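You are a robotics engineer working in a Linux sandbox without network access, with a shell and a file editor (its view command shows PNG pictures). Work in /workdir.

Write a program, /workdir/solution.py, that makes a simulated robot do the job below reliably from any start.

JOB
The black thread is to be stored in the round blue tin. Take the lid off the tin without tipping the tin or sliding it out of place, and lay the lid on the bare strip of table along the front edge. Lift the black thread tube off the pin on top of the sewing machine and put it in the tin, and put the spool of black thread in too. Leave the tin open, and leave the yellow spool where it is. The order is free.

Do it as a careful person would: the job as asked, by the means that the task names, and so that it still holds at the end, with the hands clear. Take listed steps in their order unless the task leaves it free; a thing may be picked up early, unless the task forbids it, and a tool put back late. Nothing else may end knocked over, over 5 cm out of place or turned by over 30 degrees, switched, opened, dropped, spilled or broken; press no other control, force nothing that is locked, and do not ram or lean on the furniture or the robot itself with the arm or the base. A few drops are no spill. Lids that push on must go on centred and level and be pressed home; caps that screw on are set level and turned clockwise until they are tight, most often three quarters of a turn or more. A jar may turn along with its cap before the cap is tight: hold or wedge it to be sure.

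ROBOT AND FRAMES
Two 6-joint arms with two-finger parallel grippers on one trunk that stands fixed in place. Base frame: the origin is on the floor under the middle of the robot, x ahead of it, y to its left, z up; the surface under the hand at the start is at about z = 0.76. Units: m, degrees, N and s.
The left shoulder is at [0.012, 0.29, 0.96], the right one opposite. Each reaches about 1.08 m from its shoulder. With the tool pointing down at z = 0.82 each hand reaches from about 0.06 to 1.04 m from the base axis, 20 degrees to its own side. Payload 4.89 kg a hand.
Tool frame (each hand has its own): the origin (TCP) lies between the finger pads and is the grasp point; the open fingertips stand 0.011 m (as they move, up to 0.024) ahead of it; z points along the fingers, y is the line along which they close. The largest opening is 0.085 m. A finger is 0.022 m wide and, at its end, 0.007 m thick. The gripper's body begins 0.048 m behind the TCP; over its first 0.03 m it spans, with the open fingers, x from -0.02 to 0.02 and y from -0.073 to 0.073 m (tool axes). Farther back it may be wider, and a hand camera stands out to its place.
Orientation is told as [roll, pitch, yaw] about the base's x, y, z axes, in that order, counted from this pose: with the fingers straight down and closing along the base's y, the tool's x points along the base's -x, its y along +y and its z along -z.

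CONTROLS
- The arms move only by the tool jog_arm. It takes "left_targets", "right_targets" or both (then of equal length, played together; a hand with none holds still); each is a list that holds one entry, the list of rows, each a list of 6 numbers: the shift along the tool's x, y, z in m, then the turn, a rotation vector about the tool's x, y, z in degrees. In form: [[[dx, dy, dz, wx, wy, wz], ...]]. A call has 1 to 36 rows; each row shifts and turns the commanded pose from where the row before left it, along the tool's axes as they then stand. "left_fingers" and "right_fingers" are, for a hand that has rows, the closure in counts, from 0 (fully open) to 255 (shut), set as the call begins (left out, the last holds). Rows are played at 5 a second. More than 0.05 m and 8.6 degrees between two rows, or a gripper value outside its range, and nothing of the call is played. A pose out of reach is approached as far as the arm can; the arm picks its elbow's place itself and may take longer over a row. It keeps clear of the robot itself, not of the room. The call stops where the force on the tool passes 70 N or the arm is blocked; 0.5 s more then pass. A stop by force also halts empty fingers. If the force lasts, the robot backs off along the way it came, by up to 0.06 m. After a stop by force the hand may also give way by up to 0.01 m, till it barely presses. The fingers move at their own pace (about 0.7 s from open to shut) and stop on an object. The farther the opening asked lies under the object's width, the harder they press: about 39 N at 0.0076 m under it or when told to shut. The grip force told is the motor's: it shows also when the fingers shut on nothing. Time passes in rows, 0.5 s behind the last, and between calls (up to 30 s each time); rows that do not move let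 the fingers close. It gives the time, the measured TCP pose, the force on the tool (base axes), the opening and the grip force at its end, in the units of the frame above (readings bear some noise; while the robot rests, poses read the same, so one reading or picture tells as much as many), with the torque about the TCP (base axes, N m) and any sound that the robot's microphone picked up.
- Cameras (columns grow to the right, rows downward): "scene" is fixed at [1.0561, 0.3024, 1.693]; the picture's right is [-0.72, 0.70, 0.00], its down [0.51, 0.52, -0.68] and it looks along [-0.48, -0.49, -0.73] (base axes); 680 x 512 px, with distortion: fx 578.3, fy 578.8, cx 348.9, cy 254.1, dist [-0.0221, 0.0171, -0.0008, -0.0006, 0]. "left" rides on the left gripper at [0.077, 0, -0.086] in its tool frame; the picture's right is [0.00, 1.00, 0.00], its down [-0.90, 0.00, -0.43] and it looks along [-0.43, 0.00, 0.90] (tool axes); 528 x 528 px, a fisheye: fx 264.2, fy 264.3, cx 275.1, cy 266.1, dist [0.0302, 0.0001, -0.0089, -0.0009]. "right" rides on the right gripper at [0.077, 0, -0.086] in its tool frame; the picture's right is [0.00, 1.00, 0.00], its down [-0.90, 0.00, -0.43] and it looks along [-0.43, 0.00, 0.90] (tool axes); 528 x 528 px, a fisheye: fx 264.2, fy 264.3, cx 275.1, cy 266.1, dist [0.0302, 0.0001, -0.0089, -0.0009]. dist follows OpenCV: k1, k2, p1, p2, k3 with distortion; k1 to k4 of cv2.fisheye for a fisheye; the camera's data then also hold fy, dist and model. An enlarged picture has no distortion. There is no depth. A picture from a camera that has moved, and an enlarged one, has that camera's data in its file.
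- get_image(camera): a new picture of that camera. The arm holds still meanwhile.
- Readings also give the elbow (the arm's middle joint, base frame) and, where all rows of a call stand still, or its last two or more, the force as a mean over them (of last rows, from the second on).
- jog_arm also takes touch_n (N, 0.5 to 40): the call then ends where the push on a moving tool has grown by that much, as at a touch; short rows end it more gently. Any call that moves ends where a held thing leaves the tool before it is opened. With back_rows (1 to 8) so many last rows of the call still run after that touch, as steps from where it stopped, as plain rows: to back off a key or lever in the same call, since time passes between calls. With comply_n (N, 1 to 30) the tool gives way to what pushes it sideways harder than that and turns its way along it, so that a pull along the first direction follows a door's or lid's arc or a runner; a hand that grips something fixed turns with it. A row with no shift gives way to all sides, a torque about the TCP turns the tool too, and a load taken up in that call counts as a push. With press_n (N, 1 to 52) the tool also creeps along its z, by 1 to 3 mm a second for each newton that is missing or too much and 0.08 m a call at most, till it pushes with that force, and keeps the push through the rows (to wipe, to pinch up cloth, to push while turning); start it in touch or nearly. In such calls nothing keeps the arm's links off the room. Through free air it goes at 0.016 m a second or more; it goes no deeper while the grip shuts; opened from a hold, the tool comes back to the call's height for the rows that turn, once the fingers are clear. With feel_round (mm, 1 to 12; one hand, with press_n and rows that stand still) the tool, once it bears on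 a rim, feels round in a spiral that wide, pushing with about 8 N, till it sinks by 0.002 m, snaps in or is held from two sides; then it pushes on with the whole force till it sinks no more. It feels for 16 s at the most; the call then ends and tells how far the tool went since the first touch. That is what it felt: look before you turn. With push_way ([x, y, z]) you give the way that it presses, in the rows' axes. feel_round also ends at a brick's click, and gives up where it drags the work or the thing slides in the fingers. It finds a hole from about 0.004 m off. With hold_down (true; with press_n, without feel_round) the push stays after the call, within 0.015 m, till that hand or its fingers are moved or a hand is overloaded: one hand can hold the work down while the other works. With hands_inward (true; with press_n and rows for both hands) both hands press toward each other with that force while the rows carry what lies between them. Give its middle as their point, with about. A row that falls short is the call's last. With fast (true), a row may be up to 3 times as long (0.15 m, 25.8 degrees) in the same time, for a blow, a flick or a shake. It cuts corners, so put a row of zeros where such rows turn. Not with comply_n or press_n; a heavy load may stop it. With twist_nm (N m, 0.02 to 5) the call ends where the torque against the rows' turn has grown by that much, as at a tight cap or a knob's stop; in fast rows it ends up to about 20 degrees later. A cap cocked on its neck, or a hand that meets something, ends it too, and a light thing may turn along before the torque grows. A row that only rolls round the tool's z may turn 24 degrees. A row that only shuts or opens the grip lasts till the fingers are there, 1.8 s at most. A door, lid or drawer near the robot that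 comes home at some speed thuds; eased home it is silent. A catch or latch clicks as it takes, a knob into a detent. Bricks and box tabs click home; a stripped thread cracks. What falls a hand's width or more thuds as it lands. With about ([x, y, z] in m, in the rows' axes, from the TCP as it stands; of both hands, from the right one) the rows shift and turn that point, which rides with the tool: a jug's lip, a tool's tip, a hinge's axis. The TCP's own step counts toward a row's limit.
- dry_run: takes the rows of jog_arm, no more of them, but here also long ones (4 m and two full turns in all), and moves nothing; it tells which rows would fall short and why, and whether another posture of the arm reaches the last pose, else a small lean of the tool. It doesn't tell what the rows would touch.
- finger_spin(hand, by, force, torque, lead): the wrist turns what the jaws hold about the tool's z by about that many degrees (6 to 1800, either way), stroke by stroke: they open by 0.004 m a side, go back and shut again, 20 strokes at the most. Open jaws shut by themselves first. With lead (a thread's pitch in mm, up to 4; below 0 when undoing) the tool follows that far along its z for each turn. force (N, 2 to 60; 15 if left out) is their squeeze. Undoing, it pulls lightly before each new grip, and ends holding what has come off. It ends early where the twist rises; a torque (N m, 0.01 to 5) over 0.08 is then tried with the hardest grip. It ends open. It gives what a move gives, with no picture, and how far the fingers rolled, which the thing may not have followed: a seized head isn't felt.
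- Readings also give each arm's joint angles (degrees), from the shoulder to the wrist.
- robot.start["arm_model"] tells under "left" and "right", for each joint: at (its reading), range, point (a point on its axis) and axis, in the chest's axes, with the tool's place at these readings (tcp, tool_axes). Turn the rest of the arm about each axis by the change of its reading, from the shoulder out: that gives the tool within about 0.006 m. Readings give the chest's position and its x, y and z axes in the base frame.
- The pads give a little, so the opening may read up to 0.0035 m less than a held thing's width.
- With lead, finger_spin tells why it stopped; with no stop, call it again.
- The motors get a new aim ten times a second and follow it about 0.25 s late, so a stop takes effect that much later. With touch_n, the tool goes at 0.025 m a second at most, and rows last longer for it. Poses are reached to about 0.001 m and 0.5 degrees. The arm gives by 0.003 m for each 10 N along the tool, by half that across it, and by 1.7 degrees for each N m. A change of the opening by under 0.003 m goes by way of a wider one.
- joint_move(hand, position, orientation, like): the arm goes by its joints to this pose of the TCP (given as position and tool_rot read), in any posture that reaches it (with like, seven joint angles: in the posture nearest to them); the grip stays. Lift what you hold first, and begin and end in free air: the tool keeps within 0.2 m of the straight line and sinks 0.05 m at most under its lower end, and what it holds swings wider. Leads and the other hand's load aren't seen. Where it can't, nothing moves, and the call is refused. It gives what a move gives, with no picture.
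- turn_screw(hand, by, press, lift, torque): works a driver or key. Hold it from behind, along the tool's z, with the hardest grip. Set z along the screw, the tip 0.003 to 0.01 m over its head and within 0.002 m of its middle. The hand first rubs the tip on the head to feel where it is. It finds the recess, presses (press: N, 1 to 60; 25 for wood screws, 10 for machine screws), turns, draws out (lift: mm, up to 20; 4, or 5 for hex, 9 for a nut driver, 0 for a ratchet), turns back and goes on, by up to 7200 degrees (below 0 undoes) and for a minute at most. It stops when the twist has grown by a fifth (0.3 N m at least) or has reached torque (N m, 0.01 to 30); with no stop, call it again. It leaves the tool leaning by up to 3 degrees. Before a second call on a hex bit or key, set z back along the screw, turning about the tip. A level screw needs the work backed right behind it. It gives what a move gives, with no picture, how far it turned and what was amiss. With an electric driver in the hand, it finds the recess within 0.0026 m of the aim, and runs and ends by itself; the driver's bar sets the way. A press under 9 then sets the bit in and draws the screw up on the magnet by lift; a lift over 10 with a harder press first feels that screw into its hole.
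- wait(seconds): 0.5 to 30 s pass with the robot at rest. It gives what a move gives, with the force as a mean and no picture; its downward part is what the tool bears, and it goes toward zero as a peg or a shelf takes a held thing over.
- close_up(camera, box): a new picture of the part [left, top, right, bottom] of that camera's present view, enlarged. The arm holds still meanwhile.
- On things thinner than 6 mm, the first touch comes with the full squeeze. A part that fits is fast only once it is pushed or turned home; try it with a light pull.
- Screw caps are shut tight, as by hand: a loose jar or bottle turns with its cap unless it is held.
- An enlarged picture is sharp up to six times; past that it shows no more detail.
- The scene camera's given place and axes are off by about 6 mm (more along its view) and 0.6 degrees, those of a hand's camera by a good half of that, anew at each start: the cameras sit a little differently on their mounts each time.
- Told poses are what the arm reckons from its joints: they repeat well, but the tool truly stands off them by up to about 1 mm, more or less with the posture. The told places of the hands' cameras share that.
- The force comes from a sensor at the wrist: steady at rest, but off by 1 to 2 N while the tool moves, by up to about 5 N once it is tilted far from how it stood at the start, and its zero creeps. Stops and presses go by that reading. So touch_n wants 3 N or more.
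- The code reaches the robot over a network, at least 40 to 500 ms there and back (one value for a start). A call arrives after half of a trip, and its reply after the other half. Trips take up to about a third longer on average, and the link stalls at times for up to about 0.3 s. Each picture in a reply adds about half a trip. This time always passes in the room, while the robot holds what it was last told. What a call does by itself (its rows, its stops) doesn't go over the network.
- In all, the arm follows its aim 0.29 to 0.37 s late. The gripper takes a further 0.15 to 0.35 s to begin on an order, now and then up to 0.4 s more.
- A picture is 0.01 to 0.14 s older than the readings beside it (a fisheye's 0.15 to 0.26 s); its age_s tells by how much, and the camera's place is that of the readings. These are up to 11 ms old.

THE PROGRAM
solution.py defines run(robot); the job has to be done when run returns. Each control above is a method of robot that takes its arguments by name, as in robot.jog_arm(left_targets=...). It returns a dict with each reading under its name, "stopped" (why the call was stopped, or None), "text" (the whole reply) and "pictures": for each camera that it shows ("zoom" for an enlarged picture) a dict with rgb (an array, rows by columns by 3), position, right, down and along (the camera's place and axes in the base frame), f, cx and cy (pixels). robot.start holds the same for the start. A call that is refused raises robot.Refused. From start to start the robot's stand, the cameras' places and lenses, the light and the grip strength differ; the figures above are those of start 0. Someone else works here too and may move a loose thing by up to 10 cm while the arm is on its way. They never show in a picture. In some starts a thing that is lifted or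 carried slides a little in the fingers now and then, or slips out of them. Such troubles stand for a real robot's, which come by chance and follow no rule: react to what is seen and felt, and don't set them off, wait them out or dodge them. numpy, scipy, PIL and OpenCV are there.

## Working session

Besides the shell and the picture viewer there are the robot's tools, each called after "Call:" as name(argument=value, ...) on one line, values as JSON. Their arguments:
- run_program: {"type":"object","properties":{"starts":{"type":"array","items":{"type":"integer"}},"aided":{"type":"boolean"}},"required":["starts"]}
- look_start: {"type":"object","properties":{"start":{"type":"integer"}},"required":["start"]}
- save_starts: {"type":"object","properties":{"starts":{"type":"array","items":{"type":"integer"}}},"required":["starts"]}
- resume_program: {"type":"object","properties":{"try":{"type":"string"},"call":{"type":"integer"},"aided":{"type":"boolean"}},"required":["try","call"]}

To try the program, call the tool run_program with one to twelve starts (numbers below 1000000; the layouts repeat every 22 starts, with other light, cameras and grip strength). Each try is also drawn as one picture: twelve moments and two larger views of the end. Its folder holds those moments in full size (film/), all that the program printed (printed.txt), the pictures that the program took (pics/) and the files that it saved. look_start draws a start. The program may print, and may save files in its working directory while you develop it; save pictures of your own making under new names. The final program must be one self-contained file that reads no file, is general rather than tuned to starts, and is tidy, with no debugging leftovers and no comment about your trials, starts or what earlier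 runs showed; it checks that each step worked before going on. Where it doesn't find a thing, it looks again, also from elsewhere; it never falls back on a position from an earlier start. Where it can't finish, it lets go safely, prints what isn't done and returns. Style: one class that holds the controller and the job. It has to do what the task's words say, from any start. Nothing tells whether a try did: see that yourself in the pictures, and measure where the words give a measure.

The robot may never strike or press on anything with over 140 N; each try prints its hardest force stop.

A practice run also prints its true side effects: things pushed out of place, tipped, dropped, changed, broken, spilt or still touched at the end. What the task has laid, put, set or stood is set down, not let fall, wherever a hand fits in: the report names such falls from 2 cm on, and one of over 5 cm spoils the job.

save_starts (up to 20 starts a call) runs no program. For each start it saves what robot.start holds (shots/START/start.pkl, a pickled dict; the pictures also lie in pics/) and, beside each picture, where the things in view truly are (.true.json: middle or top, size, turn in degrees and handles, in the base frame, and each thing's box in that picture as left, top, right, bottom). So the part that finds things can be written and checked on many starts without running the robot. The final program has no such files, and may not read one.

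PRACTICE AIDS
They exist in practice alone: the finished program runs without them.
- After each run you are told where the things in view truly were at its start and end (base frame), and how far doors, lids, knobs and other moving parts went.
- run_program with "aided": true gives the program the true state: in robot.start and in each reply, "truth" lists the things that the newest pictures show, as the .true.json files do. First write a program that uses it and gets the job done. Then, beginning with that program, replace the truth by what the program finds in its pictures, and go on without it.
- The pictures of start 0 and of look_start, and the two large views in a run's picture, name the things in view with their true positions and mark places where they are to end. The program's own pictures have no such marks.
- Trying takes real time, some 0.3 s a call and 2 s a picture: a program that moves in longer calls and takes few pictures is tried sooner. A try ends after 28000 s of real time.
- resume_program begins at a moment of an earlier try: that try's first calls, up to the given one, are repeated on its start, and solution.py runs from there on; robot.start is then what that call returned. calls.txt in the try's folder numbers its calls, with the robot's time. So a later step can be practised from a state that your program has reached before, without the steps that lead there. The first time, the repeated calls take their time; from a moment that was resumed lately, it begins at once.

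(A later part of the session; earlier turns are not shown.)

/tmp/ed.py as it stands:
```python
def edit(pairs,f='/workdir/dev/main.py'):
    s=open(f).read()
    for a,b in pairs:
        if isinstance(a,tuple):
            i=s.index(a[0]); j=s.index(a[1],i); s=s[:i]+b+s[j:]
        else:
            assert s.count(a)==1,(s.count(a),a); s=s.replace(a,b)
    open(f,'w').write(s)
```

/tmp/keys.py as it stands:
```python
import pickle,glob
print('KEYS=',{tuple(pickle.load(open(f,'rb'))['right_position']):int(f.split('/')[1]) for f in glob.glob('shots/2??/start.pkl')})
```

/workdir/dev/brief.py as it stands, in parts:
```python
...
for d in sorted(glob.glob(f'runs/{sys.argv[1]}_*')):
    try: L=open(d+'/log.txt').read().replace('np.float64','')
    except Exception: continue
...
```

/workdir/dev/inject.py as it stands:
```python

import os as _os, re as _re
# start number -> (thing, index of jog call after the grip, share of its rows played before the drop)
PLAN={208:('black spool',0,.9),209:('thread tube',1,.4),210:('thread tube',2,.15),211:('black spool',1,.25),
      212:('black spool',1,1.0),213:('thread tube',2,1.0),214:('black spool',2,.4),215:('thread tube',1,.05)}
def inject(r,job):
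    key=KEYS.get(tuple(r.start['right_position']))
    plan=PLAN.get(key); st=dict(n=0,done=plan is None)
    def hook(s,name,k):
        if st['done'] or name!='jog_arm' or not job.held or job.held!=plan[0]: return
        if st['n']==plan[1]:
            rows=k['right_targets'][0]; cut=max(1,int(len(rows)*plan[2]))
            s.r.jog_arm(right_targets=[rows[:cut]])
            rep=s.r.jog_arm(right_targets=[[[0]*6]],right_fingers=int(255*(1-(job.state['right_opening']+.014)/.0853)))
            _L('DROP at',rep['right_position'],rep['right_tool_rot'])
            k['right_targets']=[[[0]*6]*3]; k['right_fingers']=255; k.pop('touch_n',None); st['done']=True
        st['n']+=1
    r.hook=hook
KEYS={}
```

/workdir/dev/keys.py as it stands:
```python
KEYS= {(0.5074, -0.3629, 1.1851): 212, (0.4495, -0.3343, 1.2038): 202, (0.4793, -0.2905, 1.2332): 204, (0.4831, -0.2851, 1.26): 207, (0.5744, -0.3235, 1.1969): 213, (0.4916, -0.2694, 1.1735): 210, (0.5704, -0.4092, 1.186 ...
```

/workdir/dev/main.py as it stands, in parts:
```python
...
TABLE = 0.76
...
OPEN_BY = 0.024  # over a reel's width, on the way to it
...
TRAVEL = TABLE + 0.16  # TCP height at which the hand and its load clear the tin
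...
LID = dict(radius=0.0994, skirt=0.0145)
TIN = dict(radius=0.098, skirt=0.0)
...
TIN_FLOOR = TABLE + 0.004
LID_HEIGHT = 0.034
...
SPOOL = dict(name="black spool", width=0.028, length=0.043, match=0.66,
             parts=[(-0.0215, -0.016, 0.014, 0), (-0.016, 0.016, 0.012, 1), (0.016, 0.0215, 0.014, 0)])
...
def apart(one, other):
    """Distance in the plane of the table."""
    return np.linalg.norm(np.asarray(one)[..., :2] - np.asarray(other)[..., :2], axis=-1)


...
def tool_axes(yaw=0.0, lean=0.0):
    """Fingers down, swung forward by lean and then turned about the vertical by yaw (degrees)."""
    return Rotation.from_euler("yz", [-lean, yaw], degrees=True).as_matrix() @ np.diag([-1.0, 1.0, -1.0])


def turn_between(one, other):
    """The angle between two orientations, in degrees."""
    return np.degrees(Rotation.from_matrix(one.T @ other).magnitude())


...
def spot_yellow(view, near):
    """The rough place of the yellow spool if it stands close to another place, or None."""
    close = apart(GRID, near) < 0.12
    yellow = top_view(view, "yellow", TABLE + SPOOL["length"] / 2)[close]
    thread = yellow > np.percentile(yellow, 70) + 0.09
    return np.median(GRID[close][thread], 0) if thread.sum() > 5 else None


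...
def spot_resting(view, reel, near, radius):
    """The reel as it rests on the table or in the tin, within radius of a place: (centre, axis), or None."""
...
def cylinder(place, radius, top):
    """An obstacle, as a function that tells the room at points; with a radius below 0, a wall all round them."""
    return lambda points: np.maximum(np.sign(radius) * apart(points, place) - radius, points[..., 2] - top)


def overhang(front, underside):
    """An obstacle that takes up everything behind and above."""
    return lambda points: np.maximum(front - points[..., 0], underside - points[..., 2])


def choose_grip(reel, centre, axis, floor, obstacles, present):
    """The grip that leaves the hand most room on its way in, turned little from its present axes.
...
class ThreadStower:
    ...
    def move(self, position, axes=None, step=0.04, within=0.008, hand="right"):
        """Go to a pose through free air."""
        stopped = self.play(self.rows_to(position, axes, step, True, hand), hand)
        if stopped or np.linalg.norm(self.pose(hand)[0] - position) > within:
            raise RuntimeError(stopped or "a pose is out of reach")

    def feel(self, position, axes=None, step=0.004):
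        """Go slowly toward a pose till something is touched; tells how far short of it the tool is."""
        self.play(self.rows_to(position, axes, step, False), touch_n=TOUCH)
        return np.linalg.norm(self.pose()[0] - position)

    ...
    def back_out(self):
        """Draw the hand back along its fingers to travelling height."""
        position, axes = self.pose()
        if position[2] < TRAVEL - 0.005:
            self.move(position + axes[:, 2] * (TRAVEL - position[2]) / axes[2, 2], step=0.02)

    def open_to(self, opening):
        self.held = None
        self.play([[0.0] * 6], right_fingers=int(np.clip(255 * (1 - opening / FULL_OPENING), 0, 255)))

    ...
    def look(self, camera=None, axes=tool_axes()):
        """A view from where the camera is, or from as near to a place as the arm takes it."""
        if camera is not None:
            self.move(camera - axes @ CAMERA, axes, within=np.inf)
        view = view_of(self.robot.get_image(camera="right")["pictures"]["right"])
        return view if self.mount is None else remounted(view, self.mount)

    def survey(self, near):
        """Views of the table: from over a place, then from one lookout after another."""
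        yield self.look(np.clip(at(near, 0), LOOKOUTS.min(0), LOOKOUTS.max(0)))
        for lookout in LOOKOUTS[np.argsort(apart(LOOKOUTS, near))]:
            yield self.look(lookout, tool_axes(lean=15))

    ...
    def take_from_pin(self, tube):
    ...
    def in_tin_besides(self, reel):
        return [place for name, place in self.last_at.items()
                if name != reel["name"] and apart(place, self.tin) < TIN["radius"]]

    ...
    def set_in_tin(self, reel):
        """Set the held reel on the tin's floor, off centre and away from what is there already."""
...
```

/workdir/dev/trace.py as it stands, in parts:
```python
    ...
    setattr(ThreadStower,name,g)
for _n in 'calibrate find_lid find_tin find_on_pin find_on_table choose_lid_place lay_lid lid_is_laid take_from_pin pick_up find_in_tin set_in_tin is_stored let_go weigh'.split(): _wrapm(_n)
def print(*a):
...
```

View /tmp/m.png

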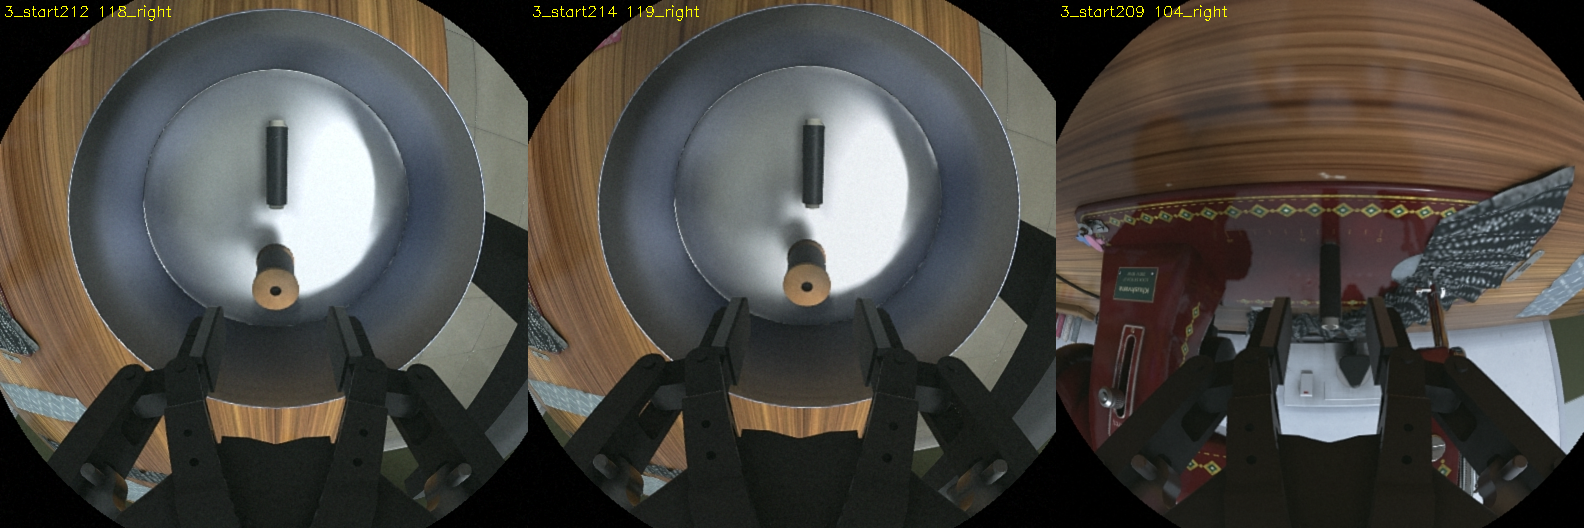

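```bash
cd /workdir && cat > /tmp/e6.py <<'E'
import sys; sys.path.insert(0,'/tmp')
from ed import edit
edit([
("        self.false_leads = []  # places where a reel seemed to be, but a close look showed none\n",
 "        self.misses = []  # places where a reel was seen from afar, but not in the close look\n"),
(("    def find_on_table","    def find_in_tin"),'''    def misses_at(self, place):
        return sum(apart(place, miss) < 0.02 for miss in self.misses)

    def find_on_table(self, reel):
        """The reel's centre and axis as it rests outside the tin."""
        for view in self.survey(self.last_at.get(reel["name"], self.tin)):
            found = spot_resting(view, reel, view["position"], 0.35)
            if found and apart(found[0], self.tin) > TIN["radius"] and self.misses_at(found[0]) < 2:
                return found
        self.misses.clear()
        raise RuntimeError(f"the {reel['name']} is not to be seen")

'''),
(("    def obstacles(self","    def set_in_tin"),'''    def approach(self, position, axes, width):
        """Bring the open fingers to just short of a grip."""
        self.back_out()
        self.open_to(width + OPEN_BY)
        over = position + axes[:, 2] * (TRAVEL - position[2]) / axes[2, 2]
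        self.move(over - [0.1, 0, 0], axes)  # short of anything that stands behind the place
        if self.feel(over, axes) > 0.008 or self.feel(position - axes[:, 2] * STANDOFF, axes) > 0.008:
            raise RuntimeError("something is in the hand's way")

    def pick_up(self, reel, position, axes, width):
        self.open_to(width + OPEN_BY)
        self.move(position - axes[:, 2] * STANDOFF, axes)
        if self.feel(position, axes) > 0.005:
            raise RuntimeError(f"something is in the way of the {reel['name']}")
        self.grip(reel["name"], width)
        self.back_out()

    def take_from_table(self, reel):
        """Go for the reel, and choose the grip anew after a close look, till the two agree."""
        obstacles = [cylinder(self.tin, TIN["radius"], self.tin[2]),
                     cylinder(self.last_at["lid"], LID["radius"], TABLE + LID_HEIGHT)]
        if self.pin is not None:
            obstacles.append(overhang(self.pin[0] - 0.04, self.pin[2] - 0.1))
        seen = self.find_on_table(reel)
        grip, _ = choose_grip(reel, *seen, TABLE, obstacles, tool_axes())
        for _ in range(4):
            self.approach(*grip)
            position, axes, _ = grip
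            view = self.look()
            close, yellow = spot_resting(view, reel, position, 0.12), spot_yellow(view, position)
            if not close:  # it has been moved; or, if it is seen there again, it merges with a dark ground
                self.misses.append(position)
                if self.misses_at(position) == 1:
                    raise RuntimeError(f"the {reel['name']} isn't where it was seen")
            if yellow is not None:
                obstacles.append(cylinder(yellow, SPOOL["width"] / 2 + 0.005, TABLE + SPOOL["length"]))
            seen = close or seen
            self.last_at[reel["name"]] = seen[0]
            grip, _ = choose_grip(reel, *seen, TABLE, obstacles, axes)
            if apart(grip[0], position) < 0.01 and turn_between(grip[1], axes) < 16:
                return self.pick_up(reel, *grip)
        raise RuntimeError(f"the {reel['name']} doesn't stay put")

    def others_in_tin(self, reel):
        return [place for name, place in self.last_at.items()
                if name != reel["name"] and apart(place, self.tin) < TIN["radius"]]

    def take_from_tin(self, reel, seen):
        """Take up a reel that has fallen into the tin; it counts as stored if that can't be done."""
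        self.placed.add(reel["name"])
        obstacles = [cylinder(place, 0.02, TIN_FLOOR + SPOOL["length"]) for place in self.others_in_tin(reel)]
        obstacles.append(cylinder(self.tin, 0.002 - TIN["radius"], self.tin[2]))
        grip, room = choose_grip(reel, *seen, TIN_FLOOR, obstacles, tool_axes())
        if room < 0.002:
            raise RuntimeError(f"the {reel['name']} fell into the tin where the hand doesn't fit, and stays there")
        self.approach(*grip)
        self.pick_up(reel, *grip)

'''),
("self.in_tin_besides(reel)))","self.others_in_tin(reel)))"),
(("        if fallen_in:\n            self.placed","        self.set_in_tin(reel)\n\n    def is_stored"),'''        if fallen_in:
            self.take_from_tin(reel, fallen_in)
        elif on_pin is not None:
            self.take_from_pin(on_pin)
        else:
            self.take_from_table(reel)
'''),
("EMPTY = 0.007 ","STANDOFF = 0.06  # short of a grip, for the close look\nEMPTY = 0.007 "),
("    Tells the TCP's position, the tool's axes, the width between the fingers and the room.\n","    Tells the grip, as the TCP's position, the tool's axes and the width between the fingers, and the room.\n"),
("awkward, position, axes, width, room))","awkward, (position, axes, width), room))"),
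])
E
python /tmp/e6.py; sed -i "s/pick_up find_in_tin/take_from_table take_from_tin find_in_tin/" dev/trace.py; awk 'length>120' dev/main.py; cat dev/main.py dev/trace.py dev/inject.py dev/keys.py > solution.py; python -c "import solution"; rm -f log.txt; python -m pyflakes dev/main.py 2>&1 | head
```

```text
python3.13: No module named pyflakes
```

Call:
run_program(starts=[209,212,213,214], aided=true)

```text
start 209: the program ran to its end; ended at 350 s after 166 calls; force stops 0; side effects: none; picture: runs/014_start209/film.png
truly, at the start (base frame, m): trimmings tin middle [0.505, -0.14, 0.802], turned -90.0 degrees; thread tube middle [0.939, -0.118, 0.965], turned -90.0 degrees; thread spool middle [0.525, 0.11, 0.781], turned -90.0 degrees; lid middle [0.505, -0.14, 0.848], turned -90.0 degrees; thread spool middle [0.485, 0.23, 0.781], turned -90.0 degrees
truly, at the end (base frame, m): trimmings tin middle [0.505, -0.139, 0.802], turned -90.0 degrees; thread tube middle [0.503, -0.192, 0.77], turned 180.0 degrees; thread spool middle [0.505, -0.104, 0.785], turned 0.0 degrees; lid middle [0.501, -0.408, 0.777], turned -90.0 degrees; pink cloth scrap middle [0.692, -0.358, 0.761], its own corners [[0.638, -0.425, 0.76], [0.74, -0.432, 0.765], [0.747, -0.292, 0.761], [0.647, -0.285, 0.761]], 100% lying open; stitch length lever middle [0.895, -0.253, 0.878], slid to 0.008 (shut 0.0, open 0.045)
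truly, parts that move: stitch length lever slides from 0 (shut) to 45 (open) mm: 8 at the start, 8 to 8 on the way, 8 at the end; motor pedal turns from 0 (shut) to 12 (open) degrees: -0 at the start, -0 to -0 on the way, -0 at the end; hand wheel turns from 0 (shut) to 360 (open) degrees: 0 at the start, 0 to 0 on the way, 0 at the end; winder spindle turns from 0 (shut) to 360 (open) degrees: 0 at the start, 0 to 0 on the way, 0 at the end; bobbin winder latch slides from 0 (shut) to 8 (open) mm: 0 at the start, 0 to 0 on the way, 0 at the end; foot pressure knob turns from 0 (shut) to 300 (open) degrees: 0 at the start, 0 to 0 on the way, 0 at the end; thread tension dial turns from 0 (shut) to 240 (open) degrees: 120 at the start, 120 to 120 on the way, 120 at the end; needle bar slides from -2 (shut) to 32 (open) mm: -0.2 at the start, -0.2 to -0.2 on the way, -0.2 at the end
Trouble: the thread tube slipped out of the fingers.
Trouble: the thread tube isn't where it was seen.
Done: the lid lies on the front strip, and the tube and the black spool are in the open tin.

start 212: the program ran to its end; ended at 257 s after 123 calls; force stops 0; side effects: spool black was dropped, not set down; thread spool was let fall 9 cm into its place; picture: runs/014_start212/film.png
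truly, at the start (base frame, m): trimmings tin middle [0.505, -0.14, 0.802], turned -90.0 degrees; thread tube middle [0.939, -0.118, 0.965], turned -90.0 degrees; thread spool middle [0.525, 0.11, 0.781], turned -90.0 degrees; lid middle [0.505, -0.14, 0.848], turned -90.0 degrees; thread spool middle [0.485, 0.23, 0.781], turned -90.0 degrees
truly, at the end (base frame, m): trimmings tin middle [0.505, -0.14, 0.802], turned -90.0 degrees; thread tube middle [0.504, -0.173, 0.77], turned 180.0 degrees; thread spool middle [0.506, -0.105, 0.785], turned 0.0 degrees; lid middle [0.507, -0.406, 0.777], turned -90.0 degrees; pink cloth scrap middle [0.692, -0.358, 0.761], its own corners [[0.638, -0.425, 0.76], [0.74, -0.432, 0.765], [0.747, -0.292, 0.761], [0.647, -0.285, 0.761]], 100% lying open; stitch length lever middle [0.895, -0.253, 0.878], slid to 0.008 (shut 0.0, open 0.045)
truly, parts that move: motor pedal turns from 0 (shut) to 12 (open) degrees: -0 at the start, -0 to -0 on the way, -0 at the end; stitch length lever slides from 0 (shut) to 45 (open) mm: 8 at the start, 8 to 8 on the way, 8 at the end; hand wheel turns from 0 (shut) to 360 (open) degrees: 0 at the start, 0 to 0 on the way, 0 at the end; winder spindle turns from 0 (shut) to 360 (open) degrees: 0 at the start, 0 to 0 on the way, 0 at the end; thread take-up lever slides from -8 (shut) to 20 (open) mm: -0.2 at the start, -0.2 to -0.2 on the way, -0.2 at the end; foot pressure knob turns from 0 (shut) to 300 (open) degrees: 0 at the start, 0 to 0 on the way, 0 at the end; thread tension dial turns from 0 (shut) to 240 (open) degrees: 120 at the start, 120 to 120 on the way, 120 at the end; needle bar slides from -2 (shut) to 32 (open) mm: -0.2 at the start, -0.2 to -0.2 on the way, -0.2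 at the end
Trouble: the black spool slipped out of the fingers.
Done: the lid lies on the front strip, and the tube and the black spool are in the open tin.

start 213: the program ran to its end; ended at 228 s after 119 calls; force stops 0; side effects: none; picture: runs/014_start213/film.png
truly, at the start (base frame, m): trimmings tin middle [0.555, -0.14, 0.802], turned -90.0 degrees; thread tube middle [0.989, -0.118, 0.965], turned -90.0 degrees; thread spool middle [0.575, 0.11, 0.781], turned -90.0 degrees; lid middle [0.555, -0.14, 0.848], turned -90.0 degrees; thread spool middle [0.535, 0.23, 0.781], turned -90.0 degrees
truly, at the end (base frame, m): trimmings tin middle [0.555, -0.14, 0.802], turned -90.0 degrees; thread tube middle [0.571, -0.116, 0.77], turned 179.0 degrees; thread spool middle [0.554, -0.175, 0.785], turned -180.0 degrees; lid middle [0.554, -0.405, 0.777], turned -90.0 degrees; pink cloth scrap middle [0.742, -0.358, 0.761], its own corners [[0.688, -0.426, 0.76], [0.789, -0.432, 0.765], [0.797, -0.293, 0.761], [0.697, -0.285, 0.761]], 100% lying open; stitch length lever middle [0.945, -0.254, 0.878], slid to 0.008 (shut 0.0, open 0.045)
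truly, parts that move: stitch length lever slides from 0 (shut) to 45 (open) mm: 8 at the start, 8 to 8 on the way, 8 at the end; motor pedal turns from 0 (shut) to 12 (open) degrees: -0 at the start, -0 to -0 on the way, -0 at the end; hand wheel turns from 0 (shut) to 360 (open) degrees: 0 at the start, 0 to 0 on the way, 0 at the end; winder spindle turns from 0 (shut) to 360 (open) degrees: 0 at the start, 0 to 0 on the way, 0 at the end; bobbin winder latch slides from 0 (shut) to 8 (open) mm: 0 at the start, 0 to 0 on the way, 0 at the end; foot pressure knob turns from 0 (shut) to 300 (open) degrees: 0 at the start, 0 to 0 on the way, 0 at the end; thread tension dial turns from 0 (shut) to 240 (open) degrees: 120 at the start, 120 to 120 on the way, 120 at the end; needle bar slides from -2 (shut) to 32 (open) mm: -0.2 at the start, -0.2 to -0.2 on the way, -0.2 at the end
Trouble: the thread tube slipped out of the fingers.
Trouble: the fingers didn't close on the thread tube.
Done: the lid lies on the front strip, and the tube and the black spool are in the open tin.

start 214: the program ran to its end; ended at 241 s after 125 calls; force stops 0; side effects: spool black was dropped, not set down; thread spool was let fall 6 cm into its place; picture: runs/014_start214/film.png
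truly, at the start (base frame, m): trimmings tin middle [0.455, -0.14, 0.802], turned -90.0 degrees; thread tube middle [0.889, -0.118, 0.965], turned -90.0 degrees; thread spool middle [0.475, 0.11, 0.781], turned -90.0 degrees; lid middle [0.455, -0.14, 0.848], turned -90.0 degrees
truly, at the end (base frame, m): trimmings tin middle [0.455, -0.141, 0.802], turned -90.0 degrees; thread tube middle [0.512, -0.142, 0.77], turned 179.0 degrees; thread spool middle [0.456, -0.105, 0.785], turned 0.0 degrees; lid middle [0.454, -0.408, 0.777], turned -91.0 degrees; pink cloth scrap middle [0.642, -0.358, 0.761], its own corners [[0.588, -0.426, 0.76], [0.689, -0.432, 0.765], [0.697, -0.293, 0.761], [0.597, -0.285, 0.761]], 100% lying open; stitch length lever middle [0.845, -0.254, 0.878], slid to 0.008 (shut 0.0, open 0.045)
truly, parts that move: stitch length lever slides from 0 (shut) to 45 (open) mm: 8 at the start, 8 to 8 on the way, 8 at the end; hand wheel turns from 0 (shut) to 360 (open) degrees: 0 at the start, 0 to 0 on the way, 0 at the end; motor pedal turns from 0 (shut) to 12 (open) degrees: -0 at the start, -0 to -0 on the way, -0 at the end; winder spindle turns from 0 (shut) to 360 (open) degrees: 0 at the start, 0 to 0 on the way, 0 at the end; bobbin winder latch slides from 0 (shut) to 8 (open) mm: 0 at the start, 0 to 0 on the way, 0 at the end; winder tyre turns from 0 (shut) to 360 (open) degrees: 0 at the start, 0 to 0 on the way, 0 at the end; foot pressure knob turns from 0 (shut) to 300 (open) degrees: 0 at the start, 0 to 0 on the way, 0 at the end; thread take-up lever slides from -8 (shut) to 20 (open) mm: -0.2 at the start, -0.2 to -0.2 on the way, -0.2 at the end
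Trouble: the black spool slipped out of the fingers.
Done: the lid lies on the front strip, and the tube and the black spool are in the open tin.
```

```bash
cd /workdir && for s in 212 214 213; do echo == $s; sed 's/np.float64//g' runs/014_start$s/log.txt | awk '/DROP/{print} /== take_from_tin \[/{f=1} f{print; n++} n>24{exit}' | cut -c1-190; done
```

```text
== 212
DROP at [0.5047, -0.105, 0.9198] [-0.1, -0.2, 89.7]
== take_from_tin ['black spool', [[0.5055, -0.1029, 0.7815], [0.0, 0.0, 1.0]]]
      choose_grip ['black spool'] -> [[[0.5055, -0.1029, 0.794], '<(3, 3)>', 0.028], 0.0093]  0.1s
  #86 t=182.0 jog_ [0.5078, -0.1403, 0.9201] [0.0, 0.0, -0.3] F=[0.0, -0.5, 0.3] o=0.0522   
  #87 t=186.8 jog_ [0.4043, -0.1028, 0.9202] [0.0, -0.1, 90.2] F=[0.5, 0.1, -0.5] o=0.0522   
  #88 t=192.9 jog_ [0.5063, -0.1029, 0.92] [0.1, -0.1, 90.2] F=[-0.4, -0.3, -0.6] o=0.0522 touch  
  #89 t=197.1 jog_ [0.5065, -0.1028, 0.8534] [0.1, 0.0, 89.7] F=[-0.7, 0.3, 0.6] o=0.0522 touch  
  #90 t=198.1 jog_ [0.5065, -0.1028, 0.8535] [0.1, -0.1, 89.7] F=[-1.1, 0.1, -0.3] o=0.0522   
  #91 t=199.4 jog_ [0.5051, -0.103, 0.8545] [-0.4, 0.2, 90.2] F=[0.0, -0.2, -0.2] o=0.0522   
  #92 t=203.4 jog_ [0.5055, -0.1032, 0.7933] [0.1, 0.0, 90.2] F=[-0.3, -0.2, -0.2] o=0.0522 touch  
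  #93 t=205.0 jog_ [0.5054, -0.1033, 0.7931] [0.1, 0.0, 89.8] F=[0.3, 0.0, 0.0] o=0.03   
  #94 t=208.0 jog_ [0.5061, -0.1025, 0.9205] [0.1, 0.0, 89.8] F=[-0.5, 0.2, -1.3] o=0.03   
== take_from_tin -> None
== set_in_tin ['black spool']
  #95 t=209.2 jog_ [0.5045, -0.1052, 0.9195] [0.1, 0.0, 89.8] F=[-0.3, -0.1, -0.6] o=0.03   
  #96 pic [('s tin', [0.505, -0.14, 0.802], 0), (' tube', [0.504, -0.173, 0.77], 90), ('spool', [0.505, -0.106, 0.913], 0), ('lid', [0.507, -0.406, 0.777], 0), ('spool', [0.485, 0.23, 0.781]
      fit_rim [] -> [[0.5036, -0.1408, 0.845], [0.0, 0.0, 1.0]]  0.0s
  #97 t=217.2 jog_ [0.5049, -0.105, 0.7921] [0.1, 0.0, 90.3] F=[-0.8, 1.0, 0.3] o=0.0303 touch  STOP stopped in row 35 (right hand): the force on the tool changed by as much as was asked; th
  #98 t=218.5 jog_ [0.5046, -0.1047, 0.7921] [0.1, 0.0, 90.3] F=[-0.7, 0.4, 0.9] o=0.0303 touch  STOP stopped in row 3 (right hand): the force on the tool changed by as much as was asked; th
  #99 t=219.9 jog_ [0.5046, -0.1046, 0.7921] [0.1, 0.0, 90.3] F=[-0.4, 0.5, 0.2] o=0.0485   
  #100 t=223.2 jog_ [0.5044, -0.1048, 0.9202] [0.1, 0.0, 90.3] F=[-0.2, 0.7, -0.5] o=0.0485   
== set_in_tin -> None
== is_stored ['black spool']
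== find_tin []
  #101 t=228.0 jog_ [0.5822, -0.1393, 1.0338] [-0.1, -0.1, 0.2] F=[0.0, 0.6, -0.6] o=0.0485   
  #102 pic [('s tin', [0.505, -0.14, 0.802], 0), (' tube', [0.504, -0.173, 0.77], 90), ('spool', [0.506, -0.105, 0.785], 0), ('lid', [0.507, -0.406, 0.777], 0)]
== 214
DROP at [0.4558, -0.1057, 0.8647] [0.2, 0.0, 89.9]
== take_from_tin ['black spool', [[0.458, -0.1076, 0.7815], [0.0, 0.0, 1.0]]]
      choose_grip ['black spool'] -> [[[0.458, -0.1076, 0.794], '<(3, 3)>', 0.028], 0.0097]  0.0s
  #88 t=171.8 jog_ [0.4567, -0.1412, 0.9207] [-0.2, -0.1, 0.1] F=[0.3, -0.5, 0.3] o=0.0519   
  #89 t=176.5 jog_ [0.359, -0.1072, 0.9204] [0.0, -0.1, 90.0] F=[0.2, 0.0, -0.5] o=0.0519   
  #90 t=182.1 jog_ [0.4589, -0.1077, 0.9208] [0.1, 0.0, 90.0] F=[-0.3, -0.2, 0.4] o=0.0519 touch  
  #91 t=186.2 jog_ [0.4581, -0.1077, 0.854] [0.1, 0.0, 90.0] F=[0.5, -0.3, 0.2] o=0.0519 touch  
  #92 t=187.1 jog_ [0.4581, -0.1077, 0.854] [0.0, 0.0, 90.0] F=[0.1, 0.0, 0.2] o=0.0519   
  #93 t=188.1 jog_ [0.4581, -0.1077, 0.854] [0.0, 0.0, 90.0] F=[0.6, -0.1, 0.0] o=0.0519   
  #94 t=192.0 jog_ [0.4584, -0.1075, 0.7947] [0.0, 0.0, 90.0] F=[0.4, 0.1, 0.3] o=0.0519 touch  
  #95 t=193.4 jog_ [0.4584, -0.1076, 0.7946] [0.0, 0.0, 90.0] F=[0.9, 0.2, 0.3] o=0.0288   
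  #96 t=196.3 jog_ [0.4577, -0.1078, 0.9204] [0.0, 0.0, 90.0] F=[0.3, 0.4, -0.7] o=0.0288   
== take_from_tin -> None
== set_in_tin ['black spool']
  #97 t=197.4 jog_ [0.455, -0.1057, 0.9205] [0.0, -0.1, 90.0] F=[0.0, 0.2, 0.6] o=0.0291   
  #98 pic [('s tin', [0.455, -0.141, 0.802], 0), (' tube', [0.512, -0.142, 0.77], 90), ('spool', [0.455, -0.105, 0.912], 0), ('lid', [0.454, -0.408, 0.777], 0), ('spool', [0.435, 0.23, 0.781
      fit_rim [] -> [[0.4553, -0.1398, 0.845], [0.0, 0.0, 1.0]]  0.0s
  #99 t=204.8 jog_ [0.4561, -0.1054, 0.7935] [0.1, 0.0, 90.0] F=[-0.5, -0.2, 0.1] o=0.0303 touch  STOP stopped in row 34 (right hand): the force on the tool changed by as much as was asked; 
  #100 t=206.0 jog_ [0.4563, -0.1055, 0.7935] [0.1, 0.0, 90.0] F=[0.0, 0.3, 0.3] o=0.0303 touch  STOP stopped in row 3 (right hand): the force on the tool changed by as much as was asked; th
  #101 t=207.3 jog_ [0.4562, -0.1055, 0.7935] [0.0, -0.1, 90.0] F=[0.1, 0.2, -0.3] o=0.048   
  #102 t=210.1 jog_ [0.4553, -0.1057, 0.92] [0.0, -0.1, 90.0] F=[1.1, -0.3, -1.2] o=0.048   
== set_in_tin -> None
== is_stored ['black spool']
== find_tin []
  #103 t=214.8 jog_ [0.5321, -0.1411, 1.034] [0.0, -0.2, -0.1] F=[-0.1, 0.3, -0.3] o=0.048   
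  #104 pic [('s tin', [0.455, -0.141, 0.802], 0), (' tube', [0.512, -0.142, 0.77], 90), ('spool', [0.456, -0.105, 0.785], 0), ('lid', [0.454, -0.408, 0.777], 0)]
== 213
DROP at [0.5549, -0.1745, 0.9201] [0.3, -0.1, -90.2]
== take_from_tin ['thread tube', [[0.5548, -0.1715, 0.7665], [-0.0138, -0.9999, 0.0]]]
      choose_grip ['thread tube'] -> [[[0.5548, -0.1715, 0.7895], '<(3, 3)>', 0.013], 0.0132]  0.0s
  #60 t=112.1 jog_ [0.5569, -0.1408, 0.9202] [0.3, 0.0, 0.0] F=[-0.3, 0.2, 0.3] o=0.0368   
  #61 t=116.9 jog_ [0.455, -0.1714, 0.9201] [0.1, 0.0, -90.7] F=[-0.2, 0.0, 0.1] o=0.0368   
  #62 t=122.6 jog_ [0.5543, -0.1725, 0.9197] [0.1, -0.1, -90.7] F=[-0.3, 0.6, 0.2] o=0.0368 touch  
  #63 t=126.9 jog_ [0.5545, -0.1708, 0.8497] [-0.5, 0.1, -91.2] F=[-0.2, 0.4, 0.5] o=0.0368 touch  
  #64 t=127.7 jog_ [0.5546, -0.171, 0.8496] [-0.5, 0.1, -91.2] F=[-0.3, 0.0, 0.4] o=0.0368   
  #65 t=128.8 jog_ [0.5545, -0.1709, 0.8496] [0.0, -0.1, -90.7] F=[-0.2, -0.1, 0.2] o=0.0368   
  #66 t=132.7 jog_ [0.5551, -0.1711, 0.7892] [0.0, -0.1, -90.7] F=[-0.6, 0.3, 0.2] o=0.0368 touch  
  #67 t=134.1 jog_ [0.5552, -0.1711, 0.7892] [0.0, -0.1, -90.7] F=[-0.2, 0.3, 0.0] o=0.0   
  #68 t=135.6 jog_ [0.5552, -0.171, 0.7892] [0.0, -0.1, -90.7] F=[-0.1, 0.5, -0.3] o=0.0368   
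PRINT Trouble: the fingers didn't close on the thread tube.
== let_go []
  #69 t=136.9 jog_ [0.5552, -0.1711, 0.7892] [0.0, -0.1, -90.7] F=[0.3, 0.1, 0.2] o=0.0368   
  #70 t=139.9 jog_ [0.5544, -0.1714, 0.9197] [0.0, -0.1, -90.7] F=[-0.3, 0.4, -0.1] o=0.0368   
== let_go -> None
== is_stored ['thread tube']
== find_tin []
  #71 t=144.6 jog_ [0.6316, -0.1421, 1.0339] [0.2, -0.3, -0.3] F=[-0.2, 0.4, 0.0] o=0.0368   
  #72 pic [('s tin', [0.555, -0.14, 0.802], 0), (' tube', [0.571, -0.116, 0.77], 90), ('spool', [0.575, 0.11, 0.781], 0), ('lid', [0.554, -0.405, 0.777], 0)]
      spot_tin [] -> [0.556, -0.14, 0.845]  0.0s
      fit_rim [] -> [[0.5547, -0.1409, 0.845], [0.0, 0.0, 1.0]]  0.0s
== find_tin -> None
== find_in_tin ['thread tube']
  #73 t=146.8 jog_ [0.5565, -0.1409, 0.92] [0.2, -0.2, 0.1] F=[-0.2, 0.1, 0.5] o=0.0368   
```

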